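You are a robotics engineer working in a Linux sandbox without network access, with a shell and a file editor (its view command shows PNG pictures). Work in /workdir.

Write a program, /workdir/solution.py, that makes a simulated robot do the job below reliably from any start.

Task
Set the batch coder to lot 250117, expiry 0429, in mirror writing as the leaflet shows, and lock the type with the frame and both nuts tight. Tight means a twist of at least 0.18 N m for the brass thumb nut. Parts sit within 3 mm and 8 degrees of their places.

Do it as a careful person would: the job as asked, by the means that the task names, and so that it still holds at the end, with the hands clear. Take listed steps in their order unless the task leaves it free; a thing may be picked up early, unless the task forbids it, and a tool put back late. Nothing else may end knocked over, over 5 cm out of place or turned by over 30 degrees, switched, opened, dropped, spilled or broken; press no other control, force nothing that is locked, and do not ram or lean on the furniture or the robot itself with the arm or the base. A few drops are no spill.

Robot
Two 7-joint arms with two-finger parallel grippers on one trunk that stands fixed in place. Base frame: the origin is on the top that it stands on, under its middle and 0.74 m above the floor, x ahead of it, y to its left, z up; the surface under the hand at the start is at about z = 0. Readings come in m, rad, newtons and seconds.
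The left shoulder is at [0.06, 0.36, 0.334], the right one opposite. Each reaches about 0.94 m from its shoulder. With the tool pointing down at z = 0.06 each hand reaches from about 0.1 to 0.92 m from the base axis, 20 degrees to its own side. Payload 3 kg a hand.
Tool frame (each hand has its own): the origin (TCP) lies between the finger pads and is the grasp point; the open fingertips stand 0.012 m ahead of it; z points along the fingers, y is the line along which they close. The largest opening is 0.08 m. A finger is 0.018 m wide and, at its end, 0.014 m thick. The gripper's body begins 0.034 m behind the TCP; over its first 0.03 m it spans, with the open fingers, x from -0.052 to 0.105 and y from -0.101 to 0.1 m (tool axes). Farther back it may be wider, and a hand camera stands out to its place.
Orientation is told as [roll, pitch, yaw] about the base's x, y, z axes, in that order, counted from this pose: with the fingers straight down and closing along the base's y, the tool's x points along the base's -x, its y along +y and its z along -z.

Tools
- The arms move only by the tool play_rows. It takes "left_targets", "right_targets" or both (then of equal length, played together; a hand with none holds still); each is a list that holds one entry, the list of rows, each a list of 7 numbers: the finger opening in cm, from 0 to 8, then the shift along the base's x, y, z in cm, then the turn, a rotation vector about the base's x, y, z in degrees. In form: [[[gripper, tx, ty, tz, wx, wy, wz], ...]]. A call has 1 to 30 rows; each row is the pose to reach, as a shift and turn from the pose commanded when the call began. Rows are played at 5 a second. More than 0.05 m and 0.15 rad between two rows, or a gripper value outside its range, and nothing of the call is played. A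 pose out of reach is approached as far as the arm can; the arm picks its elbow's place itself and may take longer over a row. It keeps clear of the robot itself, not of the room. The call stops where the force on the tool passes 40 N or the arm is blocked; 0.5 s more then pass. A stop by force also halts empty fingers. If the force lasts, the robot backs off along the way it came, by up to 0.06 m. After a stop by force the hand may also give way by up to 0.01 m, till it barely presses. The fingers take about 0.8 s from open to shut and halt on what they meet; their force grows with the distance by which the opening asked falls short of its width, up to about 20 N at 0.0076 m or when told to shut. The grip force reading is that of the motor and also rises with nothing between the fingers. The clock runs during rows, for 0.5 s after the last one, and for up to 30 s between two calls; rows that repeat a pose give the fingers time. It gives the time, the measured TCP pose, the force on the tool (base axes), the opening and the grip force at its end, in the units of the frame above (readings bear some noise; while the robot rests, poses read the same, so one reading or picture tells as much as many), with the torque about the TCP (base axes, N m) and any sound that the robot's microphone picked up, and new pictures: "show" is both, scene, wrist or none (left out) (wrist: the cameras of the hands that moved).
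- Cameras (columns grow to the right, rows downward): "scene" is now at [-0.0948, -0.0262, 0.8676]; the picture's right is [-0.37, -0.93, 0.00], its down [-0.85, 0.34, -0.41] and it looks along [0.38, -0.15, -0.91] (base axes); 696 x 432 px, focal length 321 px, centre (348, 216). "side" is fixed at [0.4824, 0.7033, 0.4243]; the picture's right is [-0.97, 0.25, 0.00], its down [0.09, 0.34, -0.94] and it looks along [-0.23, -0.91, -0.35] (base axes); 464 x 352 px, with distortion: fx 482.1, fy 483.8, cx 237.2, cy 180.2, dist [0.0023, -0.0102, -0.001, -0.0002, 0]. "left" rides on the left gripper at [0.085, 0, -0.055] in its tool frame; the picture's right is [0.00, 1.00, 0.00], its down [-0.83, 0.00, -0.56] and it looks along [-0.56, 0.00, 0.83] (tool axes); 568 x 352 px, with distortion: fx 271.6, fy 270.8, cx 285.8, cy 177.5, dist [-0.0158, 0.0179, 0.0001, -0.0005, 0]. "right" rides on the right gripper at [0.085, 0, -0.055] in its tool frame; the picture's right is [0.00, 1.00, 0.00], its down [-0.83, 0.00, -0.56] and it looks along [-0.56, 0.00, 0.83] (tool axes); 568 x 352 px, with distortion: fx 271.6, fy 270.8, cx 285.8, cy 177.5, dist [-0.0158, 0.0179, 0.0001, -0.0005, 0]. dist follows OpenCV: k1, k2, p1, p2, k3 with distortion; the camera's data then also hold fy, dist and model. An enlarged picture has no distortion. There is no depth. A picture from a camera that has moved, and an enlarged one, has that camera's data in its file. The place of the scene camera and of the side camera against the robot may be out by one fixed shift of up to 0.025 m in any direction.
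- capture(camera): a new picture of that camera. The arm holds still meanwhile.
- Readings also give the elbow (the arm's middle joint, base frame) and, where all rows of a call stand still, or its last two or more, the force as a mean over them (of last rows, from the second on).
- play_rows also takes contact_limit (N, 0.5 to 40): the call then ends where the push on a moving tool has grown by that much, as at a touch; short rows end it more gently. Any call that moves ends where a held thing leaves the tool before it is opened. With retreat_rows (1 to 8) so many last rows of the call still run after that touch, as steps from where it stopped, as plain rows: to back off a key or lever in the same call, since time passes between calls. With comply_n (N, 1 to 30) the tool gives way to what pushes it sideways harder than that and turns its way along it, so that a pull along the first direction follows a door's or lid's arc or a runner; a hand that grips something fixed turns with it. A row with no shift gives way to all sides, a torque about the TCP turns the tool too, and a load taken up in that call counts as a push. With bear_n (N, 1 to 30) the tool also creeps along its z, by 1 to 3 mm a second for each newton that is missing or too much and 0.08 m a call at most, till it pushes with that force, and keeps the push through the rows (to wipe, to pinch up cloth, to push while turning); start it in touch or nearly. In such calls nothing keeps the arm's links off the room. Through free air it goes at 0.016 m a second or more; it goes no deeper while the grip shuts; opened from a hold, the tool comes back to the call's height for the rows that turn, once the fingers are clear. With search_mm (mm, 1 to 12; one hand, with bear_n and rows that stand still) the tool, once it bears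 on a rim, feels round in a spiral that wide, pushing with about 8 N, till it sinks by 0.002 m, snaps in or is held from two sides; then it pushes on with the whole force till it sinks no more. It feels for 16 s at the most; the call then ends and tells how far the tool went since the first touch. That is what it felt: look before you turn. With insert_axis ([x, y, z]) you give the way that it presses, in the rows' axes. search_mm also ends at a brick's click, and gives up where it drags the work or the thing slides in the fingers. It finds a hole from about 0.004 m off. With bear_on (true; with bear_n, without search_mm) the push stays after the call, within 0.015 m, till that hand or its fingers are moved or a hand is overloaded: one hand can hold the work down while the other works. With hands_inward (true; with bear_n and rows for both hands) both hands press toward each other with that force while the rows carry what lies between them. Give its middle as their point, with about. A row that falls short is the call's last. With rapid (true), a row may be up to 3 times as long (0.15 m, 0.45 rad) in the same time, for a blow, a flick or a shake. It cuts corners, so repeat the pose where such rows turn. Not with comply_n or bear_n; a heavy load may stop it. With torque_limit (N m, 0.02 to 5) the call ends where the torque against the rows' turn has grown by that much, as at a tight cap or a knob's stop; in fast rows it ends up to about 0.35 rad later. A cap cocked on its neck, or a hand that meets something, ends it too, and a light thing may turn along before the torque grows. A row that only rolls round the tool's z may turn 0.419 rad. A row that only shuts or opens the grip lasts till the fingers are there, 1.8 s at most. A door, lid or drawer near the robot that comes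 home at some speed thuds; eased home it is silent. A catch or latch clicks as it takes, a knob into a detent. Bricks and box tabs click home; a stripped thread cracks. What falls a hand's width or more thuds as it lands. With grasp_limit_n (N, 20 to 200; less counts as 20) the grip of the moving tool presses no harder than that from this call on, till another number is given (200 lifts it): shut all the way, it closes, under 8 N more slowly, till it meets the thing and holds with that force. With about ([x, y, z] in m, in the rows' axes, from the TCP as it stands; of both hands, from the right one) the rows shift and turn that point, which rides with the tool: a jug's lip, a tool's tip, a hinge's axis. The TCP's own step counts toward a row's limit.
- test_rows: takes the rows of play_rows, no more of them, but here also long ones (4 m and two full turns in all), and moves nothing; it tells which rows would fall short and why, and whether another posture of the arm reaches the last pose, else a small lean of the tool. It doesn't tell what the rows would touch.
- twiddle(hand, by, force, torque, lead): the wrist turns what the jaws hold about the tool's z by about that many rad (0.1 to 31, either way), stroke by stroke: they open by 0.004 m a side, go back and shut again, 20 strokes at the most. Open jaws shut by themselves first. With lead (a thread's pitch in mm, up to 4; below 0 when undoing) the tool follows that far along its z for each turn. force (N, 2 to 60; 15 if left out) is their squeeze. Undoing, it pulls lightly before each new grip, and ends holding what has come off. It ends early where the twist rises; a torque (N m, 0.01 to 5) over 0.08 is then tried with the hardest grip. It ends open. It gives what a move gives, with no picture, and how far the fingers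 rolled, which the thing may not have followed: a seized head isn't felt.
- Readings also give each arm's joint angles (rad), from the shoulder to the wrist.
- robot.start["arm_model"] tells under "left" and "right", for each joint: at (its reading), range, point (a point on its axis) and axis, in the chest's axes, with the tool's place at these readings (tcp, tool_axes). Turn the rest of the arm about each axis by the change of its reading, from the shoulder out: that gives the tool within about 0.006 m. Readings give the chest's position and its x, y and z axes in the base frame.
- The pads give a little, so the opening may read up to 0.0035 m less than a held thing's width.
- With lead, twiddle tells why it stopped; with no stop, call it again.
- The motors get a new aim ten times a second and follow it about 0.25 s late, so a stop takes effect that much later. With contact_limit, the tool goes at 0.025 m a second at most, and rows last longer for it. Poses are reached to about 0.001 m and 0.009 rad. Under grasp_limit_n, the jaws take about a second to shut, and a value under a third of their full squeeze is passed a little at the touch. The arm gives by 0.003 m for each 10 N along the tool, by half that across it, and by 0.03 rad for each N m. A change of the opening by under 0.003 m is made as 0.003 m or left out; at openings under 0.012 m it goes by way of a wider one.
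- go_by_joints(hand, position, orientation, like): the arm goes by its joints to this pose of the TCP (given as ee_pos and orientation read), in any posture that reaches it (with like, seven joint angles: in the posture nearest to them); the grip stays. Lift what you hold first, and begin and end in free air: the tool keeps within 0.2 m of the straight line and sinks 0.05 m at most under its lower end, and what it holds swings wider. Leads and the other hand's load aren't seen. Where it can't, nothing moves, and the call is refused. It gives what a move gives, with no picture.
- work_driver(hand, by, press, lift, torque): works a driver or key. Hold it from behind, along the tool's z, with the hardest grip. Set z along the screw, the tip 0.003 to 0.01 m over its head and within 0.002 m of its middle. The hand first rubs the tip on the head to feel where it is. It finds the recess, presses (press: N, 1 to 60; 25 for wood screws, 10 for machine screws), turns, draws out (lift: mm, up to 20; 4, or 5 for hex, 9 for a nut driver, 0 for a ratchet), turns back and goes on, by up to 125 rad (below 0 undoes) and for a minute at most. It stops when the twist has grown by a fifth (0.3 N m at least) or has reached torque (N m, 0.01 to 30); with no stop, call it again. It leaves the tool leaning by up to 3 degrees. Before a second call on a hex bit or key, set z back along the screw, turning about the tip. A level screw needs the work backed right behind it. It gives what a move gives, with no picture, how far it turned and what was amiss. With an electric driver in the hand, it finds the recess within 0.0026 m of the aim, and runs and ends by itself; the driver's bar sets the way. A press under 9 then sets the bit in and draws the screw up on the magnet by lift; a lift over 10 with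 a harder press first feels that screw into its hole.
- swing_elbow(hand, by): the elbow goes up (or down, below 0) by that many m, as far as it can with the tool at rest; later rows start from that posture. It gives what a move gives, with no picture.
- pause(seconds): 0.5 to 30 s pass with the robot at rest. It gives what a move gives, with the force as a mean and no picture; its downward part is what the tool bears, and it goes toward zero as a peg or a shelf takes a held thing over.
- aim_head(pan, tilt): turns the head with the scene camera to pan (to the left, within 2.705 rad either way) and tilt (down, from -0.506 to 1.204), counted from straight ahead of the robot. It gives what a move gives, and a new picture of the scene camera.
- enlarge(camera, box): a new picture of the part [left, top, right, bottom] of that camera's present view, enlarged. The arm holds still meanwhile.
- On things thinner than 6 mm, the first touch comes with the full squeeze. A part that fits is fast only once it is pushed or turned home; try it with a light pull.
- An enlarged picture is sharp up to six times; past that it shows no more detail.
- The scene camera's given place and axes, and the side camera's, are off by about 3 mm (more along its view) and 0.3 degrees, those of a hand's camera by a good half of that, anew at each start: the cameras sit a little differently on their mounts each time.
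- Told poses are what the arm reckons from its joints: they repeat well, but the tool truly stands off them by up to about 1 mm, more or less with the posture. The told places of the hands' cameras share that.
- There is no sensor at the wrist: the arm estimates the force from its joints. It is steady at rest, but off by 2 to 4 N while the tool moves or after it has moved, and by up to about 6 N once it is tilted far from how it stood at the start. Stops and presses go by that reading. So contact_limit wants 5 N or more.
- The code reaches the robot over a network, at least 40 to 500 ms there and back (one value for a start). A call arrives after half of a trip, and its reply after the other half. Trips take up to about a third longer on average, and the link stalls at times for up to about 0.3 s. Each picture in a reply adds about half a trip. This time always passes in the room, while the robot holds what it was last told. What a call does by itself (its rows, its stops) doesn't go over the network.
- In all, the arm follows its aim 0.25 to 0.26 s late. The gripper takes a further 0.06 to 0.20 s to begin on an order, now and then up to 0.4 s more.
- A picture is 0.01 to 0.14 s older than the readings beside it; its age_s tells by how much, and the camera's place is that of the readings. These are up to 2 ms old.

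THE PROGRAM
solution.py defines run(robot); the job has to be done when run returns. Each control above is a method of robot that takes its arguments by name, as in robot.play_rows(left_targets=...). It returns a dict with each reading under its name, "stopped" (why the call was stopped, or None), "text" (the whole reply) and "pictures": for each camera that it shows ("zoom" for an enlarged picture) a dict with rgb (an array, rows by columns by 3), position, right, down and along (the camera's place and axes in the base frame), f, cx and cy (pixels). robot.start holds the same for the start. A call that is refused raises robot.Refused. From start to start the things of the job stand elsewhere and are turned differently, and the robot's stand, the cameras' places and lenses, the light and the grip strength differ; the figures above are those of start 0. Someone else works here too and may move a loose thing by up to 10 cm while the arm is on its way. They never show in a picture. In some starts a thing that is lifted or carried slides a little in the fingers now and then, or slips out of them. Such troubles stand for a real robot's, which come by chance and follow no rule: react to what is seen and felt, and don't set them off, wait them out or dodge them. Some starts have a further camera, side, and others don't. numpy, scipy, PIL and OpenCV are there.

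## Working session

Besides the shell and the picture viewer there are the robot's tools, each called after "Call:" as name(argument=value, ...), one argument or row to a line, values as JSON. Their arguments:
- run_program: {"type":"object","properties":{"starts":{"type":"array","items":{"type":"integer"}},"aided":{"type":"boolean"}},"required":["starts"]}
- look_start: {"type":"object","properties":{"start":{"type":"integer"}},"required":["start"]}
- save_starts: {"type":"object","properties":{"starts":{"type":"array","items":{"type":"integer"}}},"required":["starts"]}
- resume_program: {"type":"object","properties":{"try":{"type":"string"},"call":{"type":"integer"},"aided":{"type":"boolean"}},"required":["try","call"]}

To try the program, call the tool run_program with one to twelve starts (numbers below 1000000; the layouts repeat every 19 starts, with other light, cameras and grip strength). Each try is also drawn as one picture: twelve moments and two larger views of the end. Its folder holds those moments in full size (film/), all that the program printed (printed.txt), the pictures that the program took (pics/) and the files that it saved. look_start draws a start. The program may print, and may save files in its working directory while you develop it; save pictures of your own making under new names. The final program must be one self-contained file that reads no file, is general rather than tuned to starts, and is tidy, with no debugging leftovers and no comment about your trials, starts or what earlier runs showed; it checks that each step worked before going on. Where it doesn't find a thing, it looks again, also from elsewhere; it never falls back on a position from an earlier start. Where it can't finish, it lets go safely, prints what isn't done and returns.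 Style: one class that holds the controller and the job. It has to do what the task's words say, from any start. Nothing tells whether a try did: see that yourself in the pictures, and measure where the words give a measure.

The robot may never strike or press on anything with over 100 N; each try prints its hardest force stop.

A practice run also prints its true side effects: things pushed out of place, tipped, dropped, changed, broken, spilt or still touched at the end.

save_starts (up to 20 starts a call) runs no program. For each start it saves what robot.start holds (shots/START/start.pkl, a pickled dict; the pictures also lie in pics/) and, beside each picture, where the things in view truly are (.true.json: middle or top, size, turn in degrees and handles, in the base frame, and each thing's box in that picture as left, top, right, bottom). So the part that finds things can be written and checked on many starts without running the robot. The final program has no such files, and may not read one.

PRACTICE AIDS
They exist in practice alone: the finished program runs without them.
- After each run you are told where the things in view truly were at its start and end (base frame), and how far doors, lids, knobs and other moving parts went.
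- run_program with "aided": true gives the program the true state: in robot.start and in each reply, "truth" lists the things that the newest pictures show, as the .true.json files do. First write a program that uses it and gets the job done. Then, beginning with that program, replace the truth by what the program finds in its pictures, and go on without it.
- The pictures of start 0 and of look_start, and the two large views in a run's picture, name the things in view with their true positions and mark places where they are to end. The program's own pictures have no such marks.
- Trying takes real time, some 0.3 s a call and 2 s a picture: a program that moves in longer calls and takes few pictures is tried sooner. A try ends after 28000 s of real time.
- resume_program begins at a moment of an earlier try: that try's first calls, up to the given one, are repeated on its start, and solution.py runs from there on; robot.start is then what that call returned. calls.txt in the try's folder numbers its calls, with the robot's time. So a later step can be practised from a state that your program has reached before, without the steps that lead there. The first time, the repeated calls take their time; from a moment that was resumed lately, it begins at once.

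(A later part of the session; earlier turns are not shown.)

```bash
        """The hand's poses in which the held thing would rest on the board, each with the thing as it would stand."""
        part, held = self.held.thing.part, self.held.pose
        raised = [solid for solid in obstacles if top_of(solid) > BOARD_HIGH + 1]
        spots = carry(self.board, lattice(120, 300, 15).reshape(-1, 3))
        room = np.min([distance(spots, solid) for solid in raised], 0)
        cost = length(spots - [330, 200 * SIDES[self.hand], 0]) / 100 - np.minimum(room, 50) / 10
        for spot in spots[np.argsort(cost)][:150:3]:
            for yaw in sorted(range(0, 360, 30), key=lambda yaw: abs(twist(self.hand, hand_pose(spot, yaw)) + 45)):
                landed = resting(part, hand_pose(spot, yaw, pitch) @ held, spot, BOARD_HIGH)
                pose, flat = landed @ inverse(held), resting(part, settled(landed), spot, BOARD_HIGH)
                if (effort(self.hand, pose) > 1.5 or clearance(posed(landed, part.boxes), raised) < 8
                        or not has_room(pose, self.held.width + 12, BOARD_HIGH, obstacles, 2)):
                    continue
                thing = Record(**{**vars(self.held.thing), "pose": flat, "stance": stance_of(part, flat),
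                                  "ground": BOARD_HIGH, "looks": 0})
                if not goals or next(ranked_grasps(thing, goals, obstacles, [self.hand]), Record(cost=9)).cost < 1.5:
                    yield pose, thing

    def release(self, opening, rise):
        self.held = None
        self.grip(opening)
        self.move(at(z=rise) @ self.aim)

    # ------------------------------------------------------------ fitting

    def hand_for(self, pose):
        """The hand's pose that gives the held thing this pose on the holder."""
        return self.holder @ pose @ inverse(self.held.pose)

    def height_over(self, seat):
        return (inverse(self.holder @ seat) @ self.pose() @ self.held.pose)[2, 3]

    def bring(self, seat, high, low, points):
        """Bring the held thing over its seat, and look at it from two heights."""
        self.travel(self.hand_for(at(z=high) @ seat))
        self.look_at_work(corners(HOLDER.boxes[0]) * [1, 1, 0])
        self.move(self.hand_for(at(z=low + 12) @ seat))
        if self.feel(self.hand_for(at(z=low) @ seat)) > 3:
            raise RuntimeError("it met something over the holder")
        self.look_at_work(points)

    def set_type(self, pocket):
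        seats = [pocket.pose @ turn(Z, flip) for flip in ((0, 180) if pocket.figure == "0" else (0,))]
        seat = self.take(TYPE, pocket.figure, seats)
        around = carry(pocket.pose, corners(box((-25, 25), (-20, 20), (POCKET_DEEP, POCKET_DEEP))))
        self.bring(seat, 45, 13, around)
        for count in range(4):
            self.move(self.hand_for(at(*self.chance.normal(0, 0.3 * count, 2), POCKET_DEEP + 1.5) @ seat))
            self.play([self.aim] * 3, bear_n=8, search_mm=3, insert_axis=[0, 0, -1])
            if self.height_over(seat) < 1.5:
                break
            self.move(at(z=14 - self.height_over(seat)) @ self.aim)
            self.look_at_work(around)
        else:
            raise RuntimeError("it does not go into its pocket")
        self.release(self.width() + 3.5, 30)
        view = self.look(carry(self.holder @ seat, corners(box((-14, 14), (-14, 14), (15, 30)))))
        figure, match, pose = read_figure(view, self.holder @ seat, 2.0)
        if match < 0.55 or figure != pocket.figure or figure != "0" and pose[:3, 1] @ self.holder[:3, 1] < 0:
            raise RuntimeError("its figure does not show in the pocket")
        self.fitted.append((TYPE, pocket.pose))

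    def set_frame(self):
        seat = self.take(FRAME, None, [at(z=FRAME_SEAT)])
        around = corners(HOLDER.boxes[0]) * [1, 1, 0]
        on_studs = STUD_HIGH + FRAME_THICK - FRAME_SEAT
        self.bring(seat, 60, on_studs + 5, around)
        for count in range(8):
            if self.feel(self.hand_for(seat), 6) > 5:
                self.wiggle(0.8 + 0.2 * count)
                self.feel(at(z=-self.height_over(seat)) @ self.aim, 8)
            if self.height_over(seat) < 2:
                break
            self.move(at(z=on_studs + 5 - self.height_over(seat)) @ self.aim)
            self.look_at_work(around)
        else:
            raise RuntimeError("it does not go over the studs")
        self.release(FRAME_WIDE + 8, 70)
        pose, share = fit([self.look()], FRAME, self.holder @ seat, [2, 2, 3, 2, 2, 1],
                          blockers=self.fitted_boxes(TYPE) + posed(self.holder, STUDS, 1))
        if share < 0.4 or np.abs(six(inverse(self.holder @ seat) @ pose)).max() > 2.5:
            raise RuntimeError("it does not lie flat on the holder")
        self.fitted.append((FRAME, seat))

    def wiggle(self, reach):
        """Press lightly and circle, so that the frame's holes find the studs."""
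        pressed = at(z=-1.6) @ self.aim
        angles = np.linspace(0, 6 * np.pi, 18)
        circle = [at(radius * np.cos(angle), radius * np.sin(angle)) @ turned_about(
            place(pressed), turn(Z, 0.5 * np.sin(1.7 * angle)), pressed)
            for angle, radius in zip(angles, reach * np.linspace(0.4, 1.2, 18))]
        self.play([pressed, *circle, pressed])

    def set_nut(self, stud):
        seat = at(*stud + NUT_SEAT * Z)
        if not any(part is NUT and length(place(pose) - place(seat)) < 1 for part, pose in self.fitted):
            self.start_nut(stud)
            self.fitted.append((NUT, seat))
        self.screw_nut(stud)

    def start_nut(self, stud):
        """Slide a nut over the tip of a stud."""
        self.take(NUT, None, [at(*stud + NUT_SEAT * Z) @ turn(Z, yaw) for yaw in range(0, 360, 30)])
        yaw = min((stroke_yaws(stud)[0] + flip for flip in (0, 180)),
                  key=lambda yaw: effort(self.hand, self.holder @ hand_pose(stud, yaw)))
        self.held.pose = self.held.pose @ turn(Z, -yaw_of(FINGERS_DOWN @ self.held.pose))
        on_tip = at(*stud + (STUD_HIGH + NUT_HIGH) * Z) @ turn(Z, yaw)
        around = stud + corners(box((-30, 30), (-30, 30), (FRAME_SEAT, FRAME_SEAT)))
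        self.bring(on_tip, 30, 4, around)
        for count in range(4):
            self.move(self.hand_for(at(*self.chance.normal(0, 0.3 * count, 2), 1.5) @ on_tip))
            self.play([self.aim] * 3, bear_n=6, search_mm=2.5, insert_axis=[0, 0, -1])
            if -8 < self.height_over(on_tip) < -2.5:
                break
            self.move(at(z=5 - self.height_over(on_tip)) @ self.aim)
            self.look_at_work(around)
        else:
            raise RuntimeError("it does not go onto its stud")
        self.release(33, 0)

    def look_at_nut(self, nut):
        view = self.look(carry(nut, corners(box((-22, 22), (-22, 22), (-14, 2)))))
        pose, share = fit([view], NUT, nut, [1.5, 1.5, 2, 0.2, 0.2, 0.1], (3, 2, 1.2, 0.7, 0.5),
                          alike=self.fitted_boxes(TYPE))
        if share < 0.3:
            raise RuntimeError("the nut does not show on its stud")
        return at(*place(pose)) @ turn(Z, heading(self.holder[:3, 0]))

    def screw_nut(self, stud):
        """Turn a nut down, stroke by stroke, till the twist has twice passed the limit with the nut on the frame."""
        first, last = stroke_yaws(stud)
        nut = self.holder @ at(*stud + (NUT_SEAT + 6) * Z)
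        hand, flip = min(itertools.product(SIDES, (0, 180)), key=lambda option: 0.8 * (option[0] != self.hand) + sum(
            effort(option[0], nut @ hand_pose([0, 0, 0], yaw + option[1])) for yaw in (first, last)))
        grasp = hand_pose([0, 0, PAD - 1], first + flip)
        if hand != self.hand or length(six(inverse(nut @ grasp) @ self.aim)) > 10:
            self.use(hand)
            self.opening = 33.0
            self.travel(at(z=20) @ nut @ grasp)
            nut = self.look_at_nut(nut)
            if self.feel(nut @ grasp) > 2.5:
                raise RuntimeError("the fingers met something beside the nut")
        tight = 0
        for stroke in range(60):
            if stroke % 4 == 0 or tight:
                nut = self.look_at_nut(nut)
            seated = nut[2, 3] - self.holder[2, 3] < NUT_SEAT + 1.2
            if tight >= 2 and seated:
                self.move(at(z=60) @ self.aim)
                return
            self.move(nut @ grasp)
            self.grip(0)
            if abs(self.width() - 2 * NUT_RADIUS) > 3.5:
                self.grip(33)
                raise RuntimeError("the fingers did not close on the nut")
            end = turned_about(place(self.aim), turn(Z, last - first), at(z=-0.3) @ self.aim)
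            stopped = self.play(steps(self.aim, end), torque_limit=1.4 * TIGHT)
            tight = tight + 1 if stopped and "torque" in stopped else 0
            self.grip(33)
            nut = at(z=0 if stopped else -0.24) @ nut
            self.move(nut @ grasp)
        raise RuntimeError("the nut does not come tight")


def run(robot):
    BatchCoder(robot).run()
E
python3 - <<'E'
p='/workdir/src/d_find.py'; s=open(p).read()
s=s.replace('''# ---------------------------------------------------------------- finding and reading''','''def locate_leaflet(views, board):
    """The leaflet stands behind the board: try it at places along it."""
    fits = [fit(views, LEAFLET, board @ at(LEAFLET_BEHIND, y, -BOARD_HIGH - RIM_HIGH), [4, 6, 0.2, 0.1, 0.3, 1],
                (8, 5, 3, 2)) for y in range(-130, 131, 10)]
    return max(fits, key=lambda item: item[1] * sum(len(visible_edges(view, LEAFLET, item[0])[0]) for view in views))[0]


def refit_held(view, part, guess, alike):
    """Fit a thing that is held along its y; it may have slid or swung between the pads."""
    spread = [2, 0.7, 2, 0.5, 3, 0.1 if part is NUT else 0.5]
    return fit([view], part, guess, spread, (3, 2, 1.2, 0.7, 0.5, 0.4), alike=alike if part is not FRAME else ())


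# ---------------------------------------------------------------- finding and reading''')
s=s.replace('''def warm_spots(''','''def stance_of(part, pose):
    if part is not TYPE:
        return "nut" if part is NUT else "frame"
    axis = np.abs(pose[2, :3]).argmax()
    return ("on its wide side", "on its narrow side", "upright" if pose[2, 2] > 0 else "on its head")[axis]


def warm_spots(''')
open(p,'w').write(s)
E
cat > dev_tail.py <<'E'


# ================================================================ DEV
import pickle, time, os, sys, traceback
np.set_printoptions(precision=2, suppress=True, linewidth=200)
DEV = Record(out=None, calls=0, depth=0, views=[], step=0, cfg=__CFG__, truth=[])
PARTS = dict(TYPE=TYPE, NUT=NUT, FRAME=FRAME, HOLDER=HOLDER, TRAYS=TRAYS, LEAFLET=LEAFLET)
def pname(p): return [k for k, v in PARTS.items() if v is p][0]
def log(*a): print(' ' * DEV.depth + ' '.join(str(x) for x in a), file=DEV.out)
def fmt(x):
    if isinstance(x, np.ndarray) and x.shape == (4, 4):
        if x[2, 2] < -0.3: return 'H%s y%.1f p%.1f' % (place(x).round(1), wrap(yaw_of(x)), np.degrees(np.arctan2(x[2, 0], -x[2, 2])))
        return 'P%s y%.1f l%.1f' % (place(x).round(1), heading(x[:3, 0]), lean(x))
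    if isinstance(x, np.ndarray): return str(x.round(1)) if x.size < 7 else 'arr'
    if isinstance(x, Record):
        d = vars(x)
        if 'stance' in d: return '<%s %s %s g%g s%.2f>' % (x.stance, x.figure, '-' if x.pose is None else '%s y%.0f z%.0f l%.0f' % (middle(x.part, x.pose).round(1), heading(x.pose[:3, 0]), heading(x.pose[:3, 2]), lean(x.pose)), x.ground, d.get('score', 0))
        if 'use' in d: return '<%s %s %s o%.0f c%.1f>' % (x.use, d.get('hand'), fmt(x.pose), x.opening, x.cost)
        if 'boxes' in d: return pname(x)
        if 'smooth' in d: return 'view%d' % x.n
        return 'rec'
    if isinstance(x, (list, tuple)): return '[%s]' % ','.join(map(fmt, x)) if len(x) < 3 else '[..]'
    if isinstance(x, float): return '%.2f' % x
    return getattr(x, '__name__', None) or str(x)
class Spy:
    def __init__(s, r): s.r = r; s.start = r.start; s.Refused = r.Refused
    def __getattr__(s, name):
        def call(**kw):
            res = getattr(s.r, name)(**kw); DEV.calls += 1
            if res.get('truth'): DEV.truth = res['truth']
            if name in ('play_rows', 'go_by_joints'):
                h = DEV.job.hand; rows = kw.get(h + '_targets', [[]])[0]
                extra = [l[:150] for l in res['text'].split('\n') if not l.startswith(('t:', 'left_', 'right_', 'chest', 'head', 'stopped in', 'truth'))]
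                log('.%d' % DEV.calls, res['t'], h[0], len(rows), ' '.join('%s=%s' % (k[:6], v) for k, v in kw.items() if 'targets' not in k and k != 'insert_axis'), np.array(res[h + '_ee_pos']) * 1000, np.degrees(res[h + '_orientation']).round(1), 'F', res[h + '_ft_force'], 'Tz', res[h + '_ft_torque'][2], 'w', round(res[h + '_width'] * 1000, 1), res[h + '_grasp_force'], 'q3 %.1f q7 %.0f' % (res[h + '_joint angles'][2], np.degrees(res[h + '_joint angles'][6])), (res['stopped'] or '')[10:110], extra or '')
            if name == 'test_rows' and 'short' in res['text']: log('.test', res['text'][:170])
            return res
        return call
def traced(name):
    inner = getattr(BatchCoder, name)
    def outer(self, *a, **k):
        log('>', name, *map(fmt, a)); DEV.depth += 1
        try: r = inner(self, *a, **k)
        except Exception as e:
            log('!', repr(e)[:200]); raise
        finally: DEV.depth -= 1
        if r is not None: log('<', name, fmt(r))
        return r
    setattr(BatchCoder, name, outer)
for _n in 'find_bench calibrate survey identify find inspect choose_grasp pick put_down release look_at_work look_at_nut wiggle recover start_nut screw_nut locate_frame locate_holder height_over'.split():
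    if hasattr(BatchCoder, _n): traced(_n)
_look = BatchCoder.look
def look_(self, points=None):
    v = _look(self, points); v.n = DEV.calls; v.fits = []
    DEV.views.append(Record(**{k: x for k, x in vars(v).items() if k != 'smooth'})); DEV.views[-1].truth = DEV.truth
    return v
BatchCoder.look = look_
_fit = fit
def fit(views, part, guess, *a, **k):
    pose, share = _fit(views, part, guess, *a, **k)
    if len(views) == 1 and sys._getframe(1).f_code.co_name not in ('examine', '<listcomp>', '<genexpr>'):
        log('fit', views[0].n, pname(part), fmt(pose), 'moved', six(inverse(guess) @ pose), 'share %.2f' % share); views[0].fits.append((pname(part), pose))
    return pose, share
_read = read_figure
def read_figure(view, pose, *a):
    r = _read(view, pose, *a)
    if a: log('read', view.n, r[0], '%.2f' % r[1], 'flip' if r[2][:3, 1] @ pose[:3, 1] < 0 else '')
    return r
class P(pickle.Pickler):
    def persistent_id(s, o): return next((k for k, v in PARTS.items() if v is o), None)
class U(pickle.Unpickler):
    def persistent_load(s, k): return PARTS[k]
_attempt = BatchCoder.attempt
def attempt_(self, name, step, *a):
    DEV.step += 1; cfg = DEV.cfg
    if DEV.step < cfg.get('step', 0): return True
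    if DEV.step == cfg.get('step'):
        DEV.calls, state = U(open('/workdir/runs/%s/state%02d.pkl' % (cfg['run'], DEV.step), 'rb')).load()
        vars(self).update(state); self.readings = self.robot.start if 'left_ee_pos' in self.robot.start else state['readings']
    if DEV.step > cfg.get('last', 99): return True
    P(open('state%02d.pkl' % DEV.step, 'wb')).dump((DEV.calls, {k: ({a: b for a, b in v.items() if a != 'pictures'} if k == 'readings' else v) for k, v in vars(self).items() if k != 'robot'}))
    log('==== step', DEV.step, name, 'after call', DEV.calls, 'cpu %.0f' % time.process_time())
    r = _attempt(self, name, step, *a)
    if DEV.step == 1 and self.frame:
        log('holder', fmt(self.holder), 'board', fmt(self.board), 'leaflet', fmt(self.leaflet), 'frame', fmt(self.frame), [six(c.error) for c in self.cameras.values()])
        for t in self.things: log('  have', fmt(t))
    return r
BatchCoder.attempt = attempt_
def run(robot):
    DEV.out = open('log.txt', 'w', buffering=1)
    DEV.job = BatchCoder(Spy(robot))
    try: DEV.job.run()
    except Exception: log(traceback.format_exc()); print(traceback.format_exc()[-900:])
    finally: pickle.dump(DEV.views, open('views.pkl', 'wb'))
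E
cat > build.py <<'E'
import sys,glob,re
src=''.join(open(f).read() for f in sorted(glob.glob('/workdir/src/*.py')))
a=sys.argv[1:]
if a[:1]==['final']: out=src
else:
    cfg={k:(int(v) if v.isdigit() else v) for k,v in (x.split('=') for x in a)}
    out=src+open('/workdir/dev_tail.py').read().replace('__CFG__',repr(cfg))
    if 'extra' in cfg: out+=open('/workdir/'+cfg['extra']).read()
    if 'run' in cfg: print([l for l in open('/workdir/runs/%s/log.txt'%cfg['run']) if l.startswith('==== step %d '%cfg['step'])])
compile(out,'solution.py','exec'); open('/workdir/solution.py','w').write(out); print(len(src.split('\n')),'lines')
E
python3 build.py last=4; python3 -m pyflakes solution.py 2>/dev/null | head
```

```text
1323 lines
```

Call:
run_program(
  starts=[14],
)

```text
start 14: the program ran to its end; ended at 227 s after 163 calls; force stops 0; side effects: none; picture: runs/015_start14/film.png
truly, at the start (base frame, m): blue type holder middle [0.32, -0.02, 0.029], turned -90.0 degrees; figure zero type middle [0.429, 0.201, 0.021], turned 47.0 degrees; figure zero type middle [0.484, 0.147, 0.021], turned 131.0 degrees; figure one type middle [0.345, 0.149, 0.021], turned -85.0 degrees; figure one type middle [0.206, 0.298, 0.021], turned 27.0 degrees; figure two type middle [0.28, 0.222, 0.021], turned 77.0 degrees; figure two type middle [0.283, 0.293, 0.021], turned 147.0 degrees; figure four type middle [0.483, -0.168, 0.021], turned -113.0 degrees; figure five type middle [0.418, -0.306, 0.021], turned 99.0 degrees; figure seven type middle [0.274, -0.295, 0.021], turned 87.0 degrees; figure nine type middle [0.246, -0.136, 0.021], turned 115.0 degrees; locking frame middle [0.435, -0.02, 0.019], turned -90.0 degrees; brass thumb nut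 middle [0.396, 0.15, 0.014], turned -90.0 degrees; brass thumb nut middle [0.407, -0.141, 0.014], turned -170.0 degrees; coder leaflet middle [0.625, -0.02, 0.133], turned -90.0 degrees; figure three type middle [0.345, -0.189, 0.021], turned -88.0 degrees
truly, at the end (base frame, m): blue type holder middle [0.32, -0.02, 0.029], turned -90.0 degrees; figure zero type middle [0.336, -0.029, 0.037], turned -89.0 degrees; figure zero type middle [0.484, 0.147, 0.021], turned 131.0 degrees; figure one type middle [0.345, 0.149, 0.021], turned -85.0 degrees; figure one type middle [0.206, 0.298, 0.021], turned 27.0 degrees; figure two type middle [0.28, 0.222, 0.021], turned 77.0 degrees; figure two type middle [0.336, -0.062, 0.037], turned -90.0 degrees; figure four type middle [0.483, -0.168, 0.021], turned -113.0 degrees; figure five type middle [0.336, -0.045, 0.037], turned -90.0 degrees; figure seven type middle [0.274, -0.295, 0.021], turned 87.0 degrees; figure nine type middle [0.246, -0.136, 0.021], turned 115.0 degrees; locking frame middle [0.435, -0.02, 0.019], turned -90.0 degrees; brass thumb nut middle [0.396, 0.15, 0.014], turned -90.0 degrees; brass thumb nut middle [0.407, -0.141, 0.014], turned -170.0 degrees; coder work board middle [0.35, -0.02, 0.008], turned -90.0 degrees; figure three type middle [0.345, -0.189, 0.021], turned -88.0 degrees
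Trouble with type 1, a 2: stopped in row 3 (right hand): the arm was blocked (forearm on something outside); the commanded pose is now the measured one
Trouble with type 1, a 2: stopped in row 10 (right hand): the arm was blocked; the commanded pose is now the measured one
Trouble with type 1, a 2: stopped in row 9 (right hand): the arm was blocked (forearm on something outside); the commanded pose is now the measured one
The coder is set and locked.
```

```bash
cd /workdir && cut -c1-230 runs/015_start14/log.txt | grep -v 'identify' | head -120
```

```text
==== step 1 finding the holder and the frame after call 0 cpu 0
> find_bench
 .1 3.2 r 13  [ 379.8 -450.3  479.9] [0. 0. 0.] F [-0.9, 1.9, -1.0] Tz -0.1 w 79.9 0.0 q3 -0.2 q7 -6  ["right joints allow a turn about the tool's z of: [3.665, -4.538]"]
 .2 5.9 l 11  [380.  450.3 479.8] [0. 0. 0.] F [-0.1, 0.7, -0.2] Tz -0.05 w 79.9 0.1 q3 -0.1 q7 -10  ["left joints allow a turn about the tool's z of: [4.538, -3.665]"]
 .3 8.9 r 12  [ 429.9 -169.4  280.5] [-0.1 25.  -0.1] F [-0.7, 1.0, -0.3] Tz -0.01 w 79.9 0.1 q3 0.1 q7 19  ["right joints allow a turn about the tool's z of: [1.745, -3.84]"]
 .5 11.0 r 7  [ 339.8 -229.9  270.4] [-0.3 38.1 -0.3] F [0.5, 1.1, -1.9] Tz -0.11 w 79.9 0.1 q3 0.1 q7 14  ["right joints allow a turn about the tool's z of: [1.92, -4.014]"]
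 .7 13.8 r 11  [ 379.7 -450.1  479.9] [0.  0.  0.3] F [-1.6, 0.8, -1.4] Tz -0.22 w 79.9 0.0 q3 -0.2 q7 -6  ["right joints allow a turn about the tool's z of: [3.665, -4.538]"]
 .8 16.8 l 12  [430.  169.8 280.2] [ 0.1 25.   0.1] F [-1.9, -0.5, -1.2] Tz -0.04 w 79.9 0.1 q3 0.2 q7 18  ["left joints allow a turn about the tool's z of: [3.84, -1.745]"]
 .10 18.8 l 7  [339.5 230.2 270.3] [-0.4 37.9 -0.2] F [-1.2, -3.1, -1.2] Tz -0.25 w 79.9 0.1 q3 0.2 q7 12  ["left joints allow a turn about the tool's z of: [3.84, -1.92]"]
 > locate_holder [..]
 > calibrate left
  .12 22.0 l 11  [308.4 -17.8 130.6] [0.  0.3 0. ] F [0.2, 0.4, -0.8] Tz -0.08 w 79.9 0.1 q3 0.6 q7 62  ["left joints allow a turn about the tool's z of: [5.411, -1.047]"]
  fit 13 HOLDER P[322.1 -18.1  30.9] y-90.2 l0.1 moved [ 0.56  3.18  0.6   0.13  0.06 -0.28] share 0.97
  .14 25.9 l 16  [319.3  -7.8 130.3] [ -0.1   0.1 -89.8] F [-1.1, -0.6, -0.7] Tz -0.14 w 79.9 0.1 q3 0.7 q7 -28  ["left joints allow a turn about the tool's z of: [3.84, -2.618]"]
  fit 15 HOLDER P[321.6 -21.7  30.9] y-90.2 l0.1 moved [ 4.13  2.72  0.56  0.12  0.04 -0.25] share 0.98
  .16 29.8 l 16  [329.4 -17.3 130.3] [  0.3  -0.3 179.8] F [-1.2, 0.2, -0.9] Tz -0.1 w 79.9 0.1 q3 0.9 q7 -112  ["left joints allow a turn about the tool's z of: [2.094, -4.189]"]
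  fit 17 HOLDER P[317.8 -21.2  31. ] y-90.2 l0.1 moved [ 3.66 -1.15  0.71 -0.1   0.1  -0.32] share 0.98
 > calibrate right
  .18 34.5 l 20  [368.4 349.1 404.5] [  0.1  -0.3 -39. ] F [0.1, -0.3, 0.5] Tz -0.09 w 79.9 0.2 q3 0.5 q7 -59  ["left joints allow a turn about the tool's z of: [4.014, -3.84]"]
  .19 36.5 l 7  [380.4 450.5 480.4] [ 0.  -0.1  0.1] F [-1.3, 0.1, -1.0] Tz -0.07 w 79.9 0.1 q3 0.4 q7 -34  ["left joints allow a turn about the tool's z of: [4.538, -3.665]"]
  .20 40.4 r 17  [310.6 -19.6 132.2] [ 0.1 -0.1 -0.2] F [0.3, 0.1, 0.4] Tz 0.03 w 79.9 0.1 q3 0.6 q7 56  ["right joints allow a turn about the tool's z of: [1.047, -4.538]"]
  fit 21 HOLDER P[318.4 -19.2  30.9] y-89.9 l0.1 moved [-0.46 -1.55 -1.11  0.09 -0.03  0.37] share 0.99
  .22 44.3 r 16  [320.3 -29.8 132.2] [ 0.1  0.2 89.8] F [-0.3, 1.7, -0.2] Tz -0.11 w 79.9 0.1 q3 0.6 q7 -36  ["right joints allow a turn about the tool's z of: [2.618, -2.967]"]
  fit 23 HOLDER P[318.1 -22.6  31.1] y-89.9 l0.1 moved [ 2.96 -1.88 -0.92  0.06  0.01  0.37] share 1.00
  .24 48.2 r 16  [330.6 -19.6 132.5] [ -0.1  -0.2 180. ] F [-1.0, 0.4, -0.4] Tz -0.04 w 79.9 0.1 q3 0.6 q7 -125  ["right joints allow a turn about the tool's z of: [4.189, -2.094]"]
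  fit 25 HOLDER P[321.7 -22.8  30.8] y-89.9 l0.1 moved [ 3.13  1.73 -1.18 -0.04 -0.07  0.34] share 0.98
 > locate_frame [..]
 > survey [[..],[..]]
  .26 53.5 r 20  [ 399.7 -124.1  234.4] [ 0.  17.5 55.1] F [-1.0, 1.2, -2.7] Tz -0.03 w 79.9 0.1 q3 0.6 q7 -18  ["right joints allow a turn about the tool's z of: [2.967, -3.316]"]
  .27 56.1 r 10  [ 430.5 -169.8  280.1] [-0.3 25.1  0. ] F [-1.8, 1.2, -1.1] Tz -0.12 w 79.9 0.1 q3 0.5 q7 17  ["right joints allow a turn about the tool's z of: [1.745, -3.84]"]
  .38 61.0 r 7  [ 339.5 -229.6  269.8] [ 0.1 38.  -0.2] F [0.7, 0.3, -2.0] Tz 0.03 w 79.9 0.1 q3 0.5 q7 9  ["right joints allow a turn about the tool's z of: [2.967, -3.84]"]
  .40 64.0 r 11  [ 379.4 -450.6  480.2] [ 0.1 -0.1  0.1] F [-1.6, 1.9, 0.5] Tz -0.16 w 79.9 0.1 q3 0.0 q7 -17  ["right joints allow a turn about the tool's z of: [3.665, -4.538]"]
  .41 66.9 l 12  [429.5 170.2 279.7] [ 0.2 25.1  0.2] F [-0.4, -0.3, -0.6] Tz -0.01 w 79.9 0.0 q3 1.3 q7 2  ["left joints allow a turn about the tool's z of: [3.84, -2.618]"]
  .47 70.4 l 7  [339.8 229.7 269.7] [-0.2 38.1 -0.2] F [0.2, -1.9, -2.2] Tz -0.18 w 79.9 0.0 q3 1.1 q7 -7  ["left joints allow a turn about the tool's z of: [3.84, -2.967]"]
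holder P[320. -21.  32.] y-89.9 l0.0 board P[349.7 -19.9  10.5] y0.1 l0.2 leaflet P[527.4 -19.6  -1.5] y-0.1 l0.2 frame <frame None [434.2 -20.1  19.5] y-91 z-167 l0 g8 s0.00> [array([-1.45, -0.97, -2.03,  0.06, -0.04,  0.  ]), ar
  have <upright 9 [ 245.5 -136.4   19. ] y115 z136 l0 g6.50152 s1.65>
  have <upright 7 [ 274.  -295.6   19.4] y87 z-102 l0 g6.50152 s1.65>
  have <upright 8 [ 284.8 -235.6   19.1] y-93 z-110 l0 g6.50152 s1.66>
  have <upright 3 [ 344.7 -189.4   19.1] y-88 z-162 l1 g6.50152 s1.59>
  have <upright 1 [344.4 149.7  19.3] y-85 z94 l1 g6.50152 s1.62>
  have <nut None [395.6 149.8  12.9] y-0 z-94 l2 g6.50152 s1.34>
  have <nut None [ 407.  -141.2   12.3] y-0 z-133 l1 g6.50152 s1.23>
  have <upright 5 [ 418.2 -306.6   18.8] y99 z-78 l0 g6.50152 s1.66>
  have <upright 4 [ 483.  -168.1   19. ] y-113 z68 l0 g6.50152 s1.67>
  have <upright 2 [279.2 223.1  18.9] y77 z118 l0 g6.50152 s1.57>
  have <upright 2 [282.4 294.3  18.9] y147 z150 l0 g6.50152 s1.65>
  have <upright 0 [428.6 201.5  19. ] y47 z-11 l0 g6.50152 s1.68>
  have <upright 0 [483.5 147.2  18.9] y-49 z-25 l0 g6.50152 s1.68>
  have <upright 1 [205.  299.   18.9] y27 z169 l0 g6.50152 s1.67>
==== step 2 type 1, a 2 after call 49 cpu 5
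> find TYPE 2
< find <upright 2 [282.4 294.3  18.9] y147 z150 l0 g6.50152 s1.65>
> choose_grasp <upright 2 [282.4 294.3  18.9] y147 z150 l0 g6.50152 s1.65> [P[336.1 -63.4  24. ] y-89.9 l0.0] [left,right]
 .50 73.3 l 9  [419.9 299.9 380.9] [ 0.1 -0.1 -0.2] F [0.1, 0.7, 0.0] Tz -0.05 w 79.9 0.0 q3 0.7 q7 -19  ["left joints allow a turn about the tool's z of: [4.887, -2.967]"]
 .51 75.0 l 0 hand=left positi=[0.42, 0.3, 0.38] orient=[0, 0, 0] like=[0.16514867741462683, -0.2617993877991494, 0.0, 2.0943951023931953, 0.0, 1.3089969389957472, 0.16514867741462697] [419.7 300.1 380.2] [ 0.   0.1 -0.1] F [0.9, 
 .test left hand would fall short: row 9, 10, 11, 12, 13, 14, 15, 16, 17, 18 (row 9: the arm would meet the robot's body; short by 0.031 m and 0.349 rad; another posture of the 
 .test left hand would fall short: row 9, 10, 11, 12, 13, 14, 15, 16, 17, 18 (row 9: the arm would meet the robot's body; short by 0.032 m and 0.367 rad; another posture of the 
 .test left hand would fall short: row 12, 13, 14, 15, 16, 17, 18, 19, 20, 21, 22, 23, 24 (row 12: the arm would meet the robot's body; short by 0.027 m and 0.279 rad; another p
 .test left hand would fall short: row 9, 10, 11, 12, 13, 14, 15, 16, 17, 18 (row 9: the arm would meet the robot's body; short by 0.031 m and 0.349 rad; another posture of the 
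 .56 77.7 l 9  [380.1 449.9 480.1] [-0.1  0.1  0. ] F [-0.4, 0.3, -0.6] Tz -0.02 w 79.9 0.1 q3 0.0 q7 -17  ["left joints allow a turn about the tool's z of: [4.538, -3.665]"]
< choose_grasp <fit right H[282.3 294.3  35.4] y-33.4 p0.0 o34 c4.1>
> inspect <upright 2 [282.4 294.3  18.9] y147 z150 l0 g6.50152 s1.65> <fit right H[282.3 294.3  35.4] y-33.4 p0.0 o34 c4.1>
 .59 80.8 r 20  [ 379.2 -451.5  479.6] [-0.1  0.  -0.4] F [0.2, -1.1, 0.5] Tz 0.04 w 33.5 0.1 q3 -0.6 q7 15  row 3 (right hand): the arm was blocked (forearm on something outside); the commanded pose is now t ["right joints allow 
 ! RuntimeError('stopped in row 3 (right hand): the arm was blocked (forearm on something outside); the commanded pose is now the measured one')
> recover
 .60 82.1 r 1 grasp_=50 [ 379.1 -451.5  479.4] [-0.1  0.  -0.4] F [0.4, -1.2, 0.5] Tz 0.05 w 37.4 0.1 q3 -0.6 q7 15  ["right joints allow a turn about the tool's z of: [3.665, -4.538]", 'the right forearm leant on something, up to
 .61 82.8 r 1  [ 379.1 -451.5  479.4] [-0.1  0.  -0.4] F [0.3, -1.0, 0.3] Tz 0.05 w 37.4 0.0 q3 -0.6 q7 15  ["right joints allow a turn about the tool's z of: [3.665, -4.538]", 'hardest press of base, trunk or arm so far: 102 N', 
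 > survey [[..],[..]]
  .62 86.2 r 12  [ 429.6 -170.4  279.9] [ 0.1 24.7  0. ] F [-0.2, -3.1, -1.4] Tz -0.2 w 79.9 0.0 q3 -0.7 q7 23  ["right joints allow a turn about the tool's z of: [1.571, -5.061]", 'hardest press of base, trunk or arm so far: 102 
  .64 88.3 r 7  [ 339.8 -230.1  270.2] [ 0.2 38.2  0. ] F [0.6, 0.7, -2.3] Tz -0.04 w 79.9 0.0 q3 -0.7 q7 23  ["right joints allow a turn about the tool's z of: [1.745, -5.061]", 'hardest press of base, trunk or arm so far: 102 N'
  .66 90.9 r 11  [ 374.1 -418.2  450.8] [0.1 5.2 0.1] F [-1.9, 1.2, 0.3] Tz -0.03 w 79.9 0.0 q3 -0.6 q7 19  row 10 (right hand): the arm was blocked; the commanded pose is now the measured one ["right joints allow a turn about the
  ! RuntimeError('stopped in row 10 (right hand): the arm was blocked; the commanded pose is now the measured one')
 ! RuntimeError('stopped in row 10 (right hand): the arm was blocked; the commanded pose is now the measured one')
> recover
 .67 91.7 r 1 grasp_=50 [ 374.3 -418.7  451.3] [0.1 5.2 0.1] F [-1.9, 2.0, -0.6] Tz -0.03 w 79.9 0.0 q3 -0.6 q7 19  ["right joints allow a turn about the tool's z of: [3.491, -4.712]", 'the right forearm leant on something, up to 
 .68 92.4 r 1  [ 374.3 -418.7  451.2] [0.1 5.3 0.1] F [-1.5, 2.2, -0.5] Tz -0.03 w 79.9 0.1 q3 -0.6 q7 19  ["right joints allow a turn about the tool's z of: [3.491, -4.712]", 'hardest press of base, trunk or arm so far: 102 N', '
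 > survey [[..],[..]]
  .69 95.2 r 11  [ 429.8 -170.9  279.9] [-0.2 25.1  0. ] F [0.3, -0.9, -0.6] Tz -0.05 w 79.9 0.1 q3 -0.7 q7 23  ["right joints allow a turn about the tool's z of: [1.571, -5.061]", 'hardest press of base, trunk or arm so far: 102 
  .71 97.3 r 7  [ 339.8 -229.6  270. ] [ 0.2 37.9  0. ] F [0.7, 0.3, -0.4] Tz -0.12 w 79.9 0.0 q3 -0.7 q7 24  ["right joints allow a turn about the tool's z of: [1.745, -5.061]", 'hardest press of base, trunk or arm so far: 102 N'
  .73 100.6 r 11  [ 372.3 -406.9  438.8] [0.3 7.7 0. ] F [-0.3, 1.0, -1.1] Tz -0.08 w 79.9 0.1 q3 -0.6 q7 18  row 9 (right hand): the arm was blocked (forearm on something outside); the commanded pose is now t ["right joints allow
  ! RuntimeError('stopped in row 9 (right hand): the arm was blocked (forearm on something outside); the commanded pose is now the measured one')
 ! RuntimeError('stopped in row 9 (right hand): the arm was blocked (forearm on something outside); the commanded pose is now the measured one')
> recover
 .74 101.4 r 1 grasp_=50 [ 372.3 -406.9  438.8] [0.3 7.6 0. ] F [-0.7, 1.1, -1.1] Tz -0.08 w 79.9 0.1 q3 -0.6 q7 18  ["right joints allow a turn about the tool's z of: [3.491, -4.712]", 'hardest press of base, trunk or arm so far:
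 .75 102.2 r 1  [ 372.3 -406.9  438.8] [0.3 7.7 0. ] F [-0.3, 0.9, -1.4] Tz -0.08 w 79.9 0.0 q3 -0.6 q7 18  ["right joints allow a turn about the tool's z of: [3.491, -4.712]", 'hardest press of base, trunk or arm so far: 102 N', 
 > survey [[..],[..]]
  .76 104.9 r 11  [ 430.3 -169.9  279.8] [ 0.  24.8  0.2] F [-1.5, -1.5, 0.0] Tz -0.05 w 79.9 0.0 q3 -0.6 q7 22  ["right joints allow a turn about the tool's z of: [1.571, -5.061]", 'hardest press of base, trunk or arm so far: 102
  .78 107.1 r 7  [ 339.7 -229.5  270.4] [ 0.3 38.1  0. ] F [0.3, 1.9, -2.5] Tz -0.04 w 79.9 0.0 q3 -0.7 q7 22  ["right joints allow a turn about the tool's z of: [1.745, -5.061]", 'hardest press of base, trunk or arm so far: 102 N
  .80 110.0 r 11  [ 379.3 -450.1  479.9] [-0.3 -0.2 -0.1] F [-0.7, 2.2, 0.7] Tz 0.03 w 79.9 0.1 q3 -0.6 q7 15  ["right joints allow a turn about the tool's z of: [3.665, -4.538]", 'hardest press of base, trunk or arm so far: 102 N
  .81 112.9 l 12  [429.8 170.  279.7] [ 0.  25.   0.2] F [-0.6, -1.9, 0.1] Tz -0.15 w 79.9 0.1 q3 0.5 q7 17  ["left joints allow a turn about the tool's z of: [3.84, -1.745]", 'hardest press of base, trunk or arm so far: 102 N', '
  .83 115.1 l 7  [340.2 229.9 270.4] [ 0.  38.1  0.1] F [-0.2, -2.1, -1.3] Tz -0.16 w 79.9 0.1 q3 0.4 q7 9  ["left joints allow a turn about the tool's z of: [3.84, -2.967]", 'hardest press of base, trunk or arm so far: 102 N', 's
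> find TYPE 2
< find <upright 2 [282.4 294.3  18.9] y147 z150 l0 g6.50152 s1.65>
> choose_grasp <upright 2 [282.4 294.3  18.9] y147 z150 l0 g6.50152 s1.65> [P[336.1 -63.4  24. ] y-89.9 l0.0] [left,right]
 .test left hand would fall short: row 7, 8, 9, 10, 11, 12, 13, 14, 16, 17, 18, 19 (row 7: joint 2, 4 at its end (1 is at the shoulder); short by 0.004 m and 0.052 rad; another 
 .test left hand would fall short: row 8, 9, 10, 11, 12, 13, 14, 15, 17, 18, 19, 20 (row 8: joint 2, 4 at its end (1 is at the shoulder); short by 0.01 m and 0.175 rad; another 
 .test left hand would fall short: row 8, 9, 10, 11, 12, 13, 14, 15, 16, 17, 18 (row 8: joint 2, 4 at its end (1 is at the shoulder); short by 0.014 m and 0.227 rad; another pos
 .test left hand would fall short: row 7, 8, 9, 10, 11, 12, 13, 14, 16, 17, 18, 19 (row 7: joint 2, 4 at its end (1 is at the shoulder); short by 0.004 m and 0.052 rad; another 
 .89 118.3 l 11  [380.2 450.6 480.1] [ 0.  -0.2 -0.1] F [-0.7, -0.4, -1.1] Tz -0.02 w 79.9 0.0 q3 0.0 q7 -17  ["left joints allow a turn about the tool's z of: [4.538, -3.665]", 'hardest press of base, trunk or arm so far: 102 N',
< choose_grasp <fit right H[282.3 294.3  35.4] y-33.4 p0.0 o34 c4.1>
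> inspect <upright 2 [282.4 294.3  18.9] y147 z150 l0 g6.50152 s1.65> <fit right H[282.3 294.3  35.4] y-33.4 p0.0 o34 c4.1>
 .92 123.6 r 20  [287.2 255.3 112.9] [ -0.1   0.2 -31.6] F [1.5, 0.9, 0.9] Tz 0.07 w 34.6 0.0 q3 0.0 q7 102  ["right joints allow a turn about the tool's z of: [0.349, -5.934]", 'hardest press of base, trunk or arm so far: 102 N',
 .93 124.8 r 3  [283.  294.2  89.2] [  0.2   0.3 -33.3] F [-0.5, 0.4, 1.5] Tz 0.09 w 34.6 0.0 q3 0.0 q7 105  ["right joints allow a turn about the tool's z of: [0.0, -5.934]", 'hardest press of base, trunk or arm so far: 102 N', '
< inspect <upright 2 [283.2 291.9  19.3] y147 z-33 l1 g6.50152 s1.64>
> choose_grasp <upright 2 [283.2 291.9  19.3] y147 z-33 l1 g6.50152 s1.64> [P[336.1 -63.4  24. ] y-89.9 l0.0] [left,right]
 .96 129.9 r 20  [ 374.8 -410.7  459. ] [ 0.3  0.1 -1.9] F [-2.0, 2.2, 0.5] Tz -0.13 w 34.6 0.0 q3 -0.5 q7 20  ["right joints allow a turn about the tool's z of: [3.316, -4.712]", 'hardest press of base, trunk or arm so far: 102 N
 .97 131.0 r 3  [ 379.9 -450.4  480. ] [0.1 0.2 0.1] F [-1.1, 0.3, -0.4] Tz -0.07 w 34.6 0.1 q3 -0.6 q7 14  ["right joints allow a turn about the tool's z of: [3.665, -4.538]", 'hardest press of base, trunk or arm so far: 102 N', 
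 .test left hand would fall short: row 8, 9, 10, 11, 12, 13, 14, 15, 16, 17, 18 (row 8: the arm would meet the robot's body; short by 0.029 m and 0.244 rad; another posture of t
 .test left hand would fall short: row 8, 9, 10, 11, 12, 13, 14, 15, 16, 17, 18 (row 8: the arm would meet the robot's body; short by 0.032 m and 0.279 rad; another posture of t
 .test left hand would fall short: row 11, 12, 13, 14, 15, 16, 17, 18, 19, 20, 21, 22, 23, 24 (row 11: the arm would meet the robot's body; short by 0.038 m and 0.297 rad; anoth
 .101 132.8 l 5  [379.4 449.8 480. ] [ 0.  -0.1 -0.1] F [-0.9, 0.6, -2.0] Tz 0.02 w 79.9 0.0 q3 0.0 q7 -17  ["left joints allow a turn about the tool's z of: [4.538, -3.665]", 'hardest press of base, trunk or arm so far: 102 N', '
< choose_grasp <fit right H[283.3 291.8  35.8] y-32.9 p0.0 o34 c3.9>
> pick <upright 2 [283.2 291.9  19.3] y147 z-33 l1 g6.50152 s1.64> <fit right H[283.3 291.8  35.8] y-32.9 p0.0 o34 c3.9>
 .103 137.5 r 20  [288.  252.9 112.6] [ -0.2   0.1 -31. ] F [-0.4, 1.3, -0.1] Tz 0.05 w 34.6 0.1 q3 0.0 q7 101  ["right joints allow a turn about the tool's z of: [0.349, -5.934]", 'hardest press of base, trunk or arm so far: 102 
 .104 138.6 r 3  [283.8 291.4  71.1] [  0.    0.2 -32.8] F [-0.1, 1.7, -1.2] Tz -0.01 w 34.6 0.2 q3 0.0 q7 104  ["right joints allow a turn about the tool's z of: [0.175, -5.934]", 'hardest press of base, trunk or arm so far: 102 
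 .105 140.8 r 8 contac=9 [283.6 292.2  34.9] [  0.    0.2 -32.8] F [-1.8, 0.7, 0.2] Tz -0.02 w 34.6 0.0 q3 0.0 q7 104  ["right joints allow a turn about the tool's z of: [0.349, -5.934]", 'hardest press of base, trunk or arm so fa
 .106 141.8 r 1 grasp_=50 [283.6 292.2  35. ] [  0.    0.2 -32.8] F [-1.4, 0.8, 0.2] Tz -0.05 w 16.2 33.4 q3 0.0 q7 104  ["right joints allow a turn about the tool's z of: [0.349, -5.934]", 'hardest press of base, trunk or arm so 
 .107 142.5 r 1  [283.6 292.   70.4] [ -0.1   0.2 -32.8] F [-3.2, 1.7, -0.1] Tz -0.01 w 16.2 33.2 q3 0.0 q7 104  ["right joints allow a turn about the tool's z of: [0.175, -5.934]", 'hardest press of base, trunk or arm so far: 102
.108 147.1 r 20  [336.1 -63.   97.8] [ 0.  -0.4 89.9] F [-1.0, 2.3, 0.7] Tz 0.06 w 16.2 33.2 q3 0.4 q7 -38  ["right joints allow a turn about the tool's z of: [2.793, -3.665]", 'hardest press of base, trunk or arm so far: 102 N', 
> look_at_work arr
```

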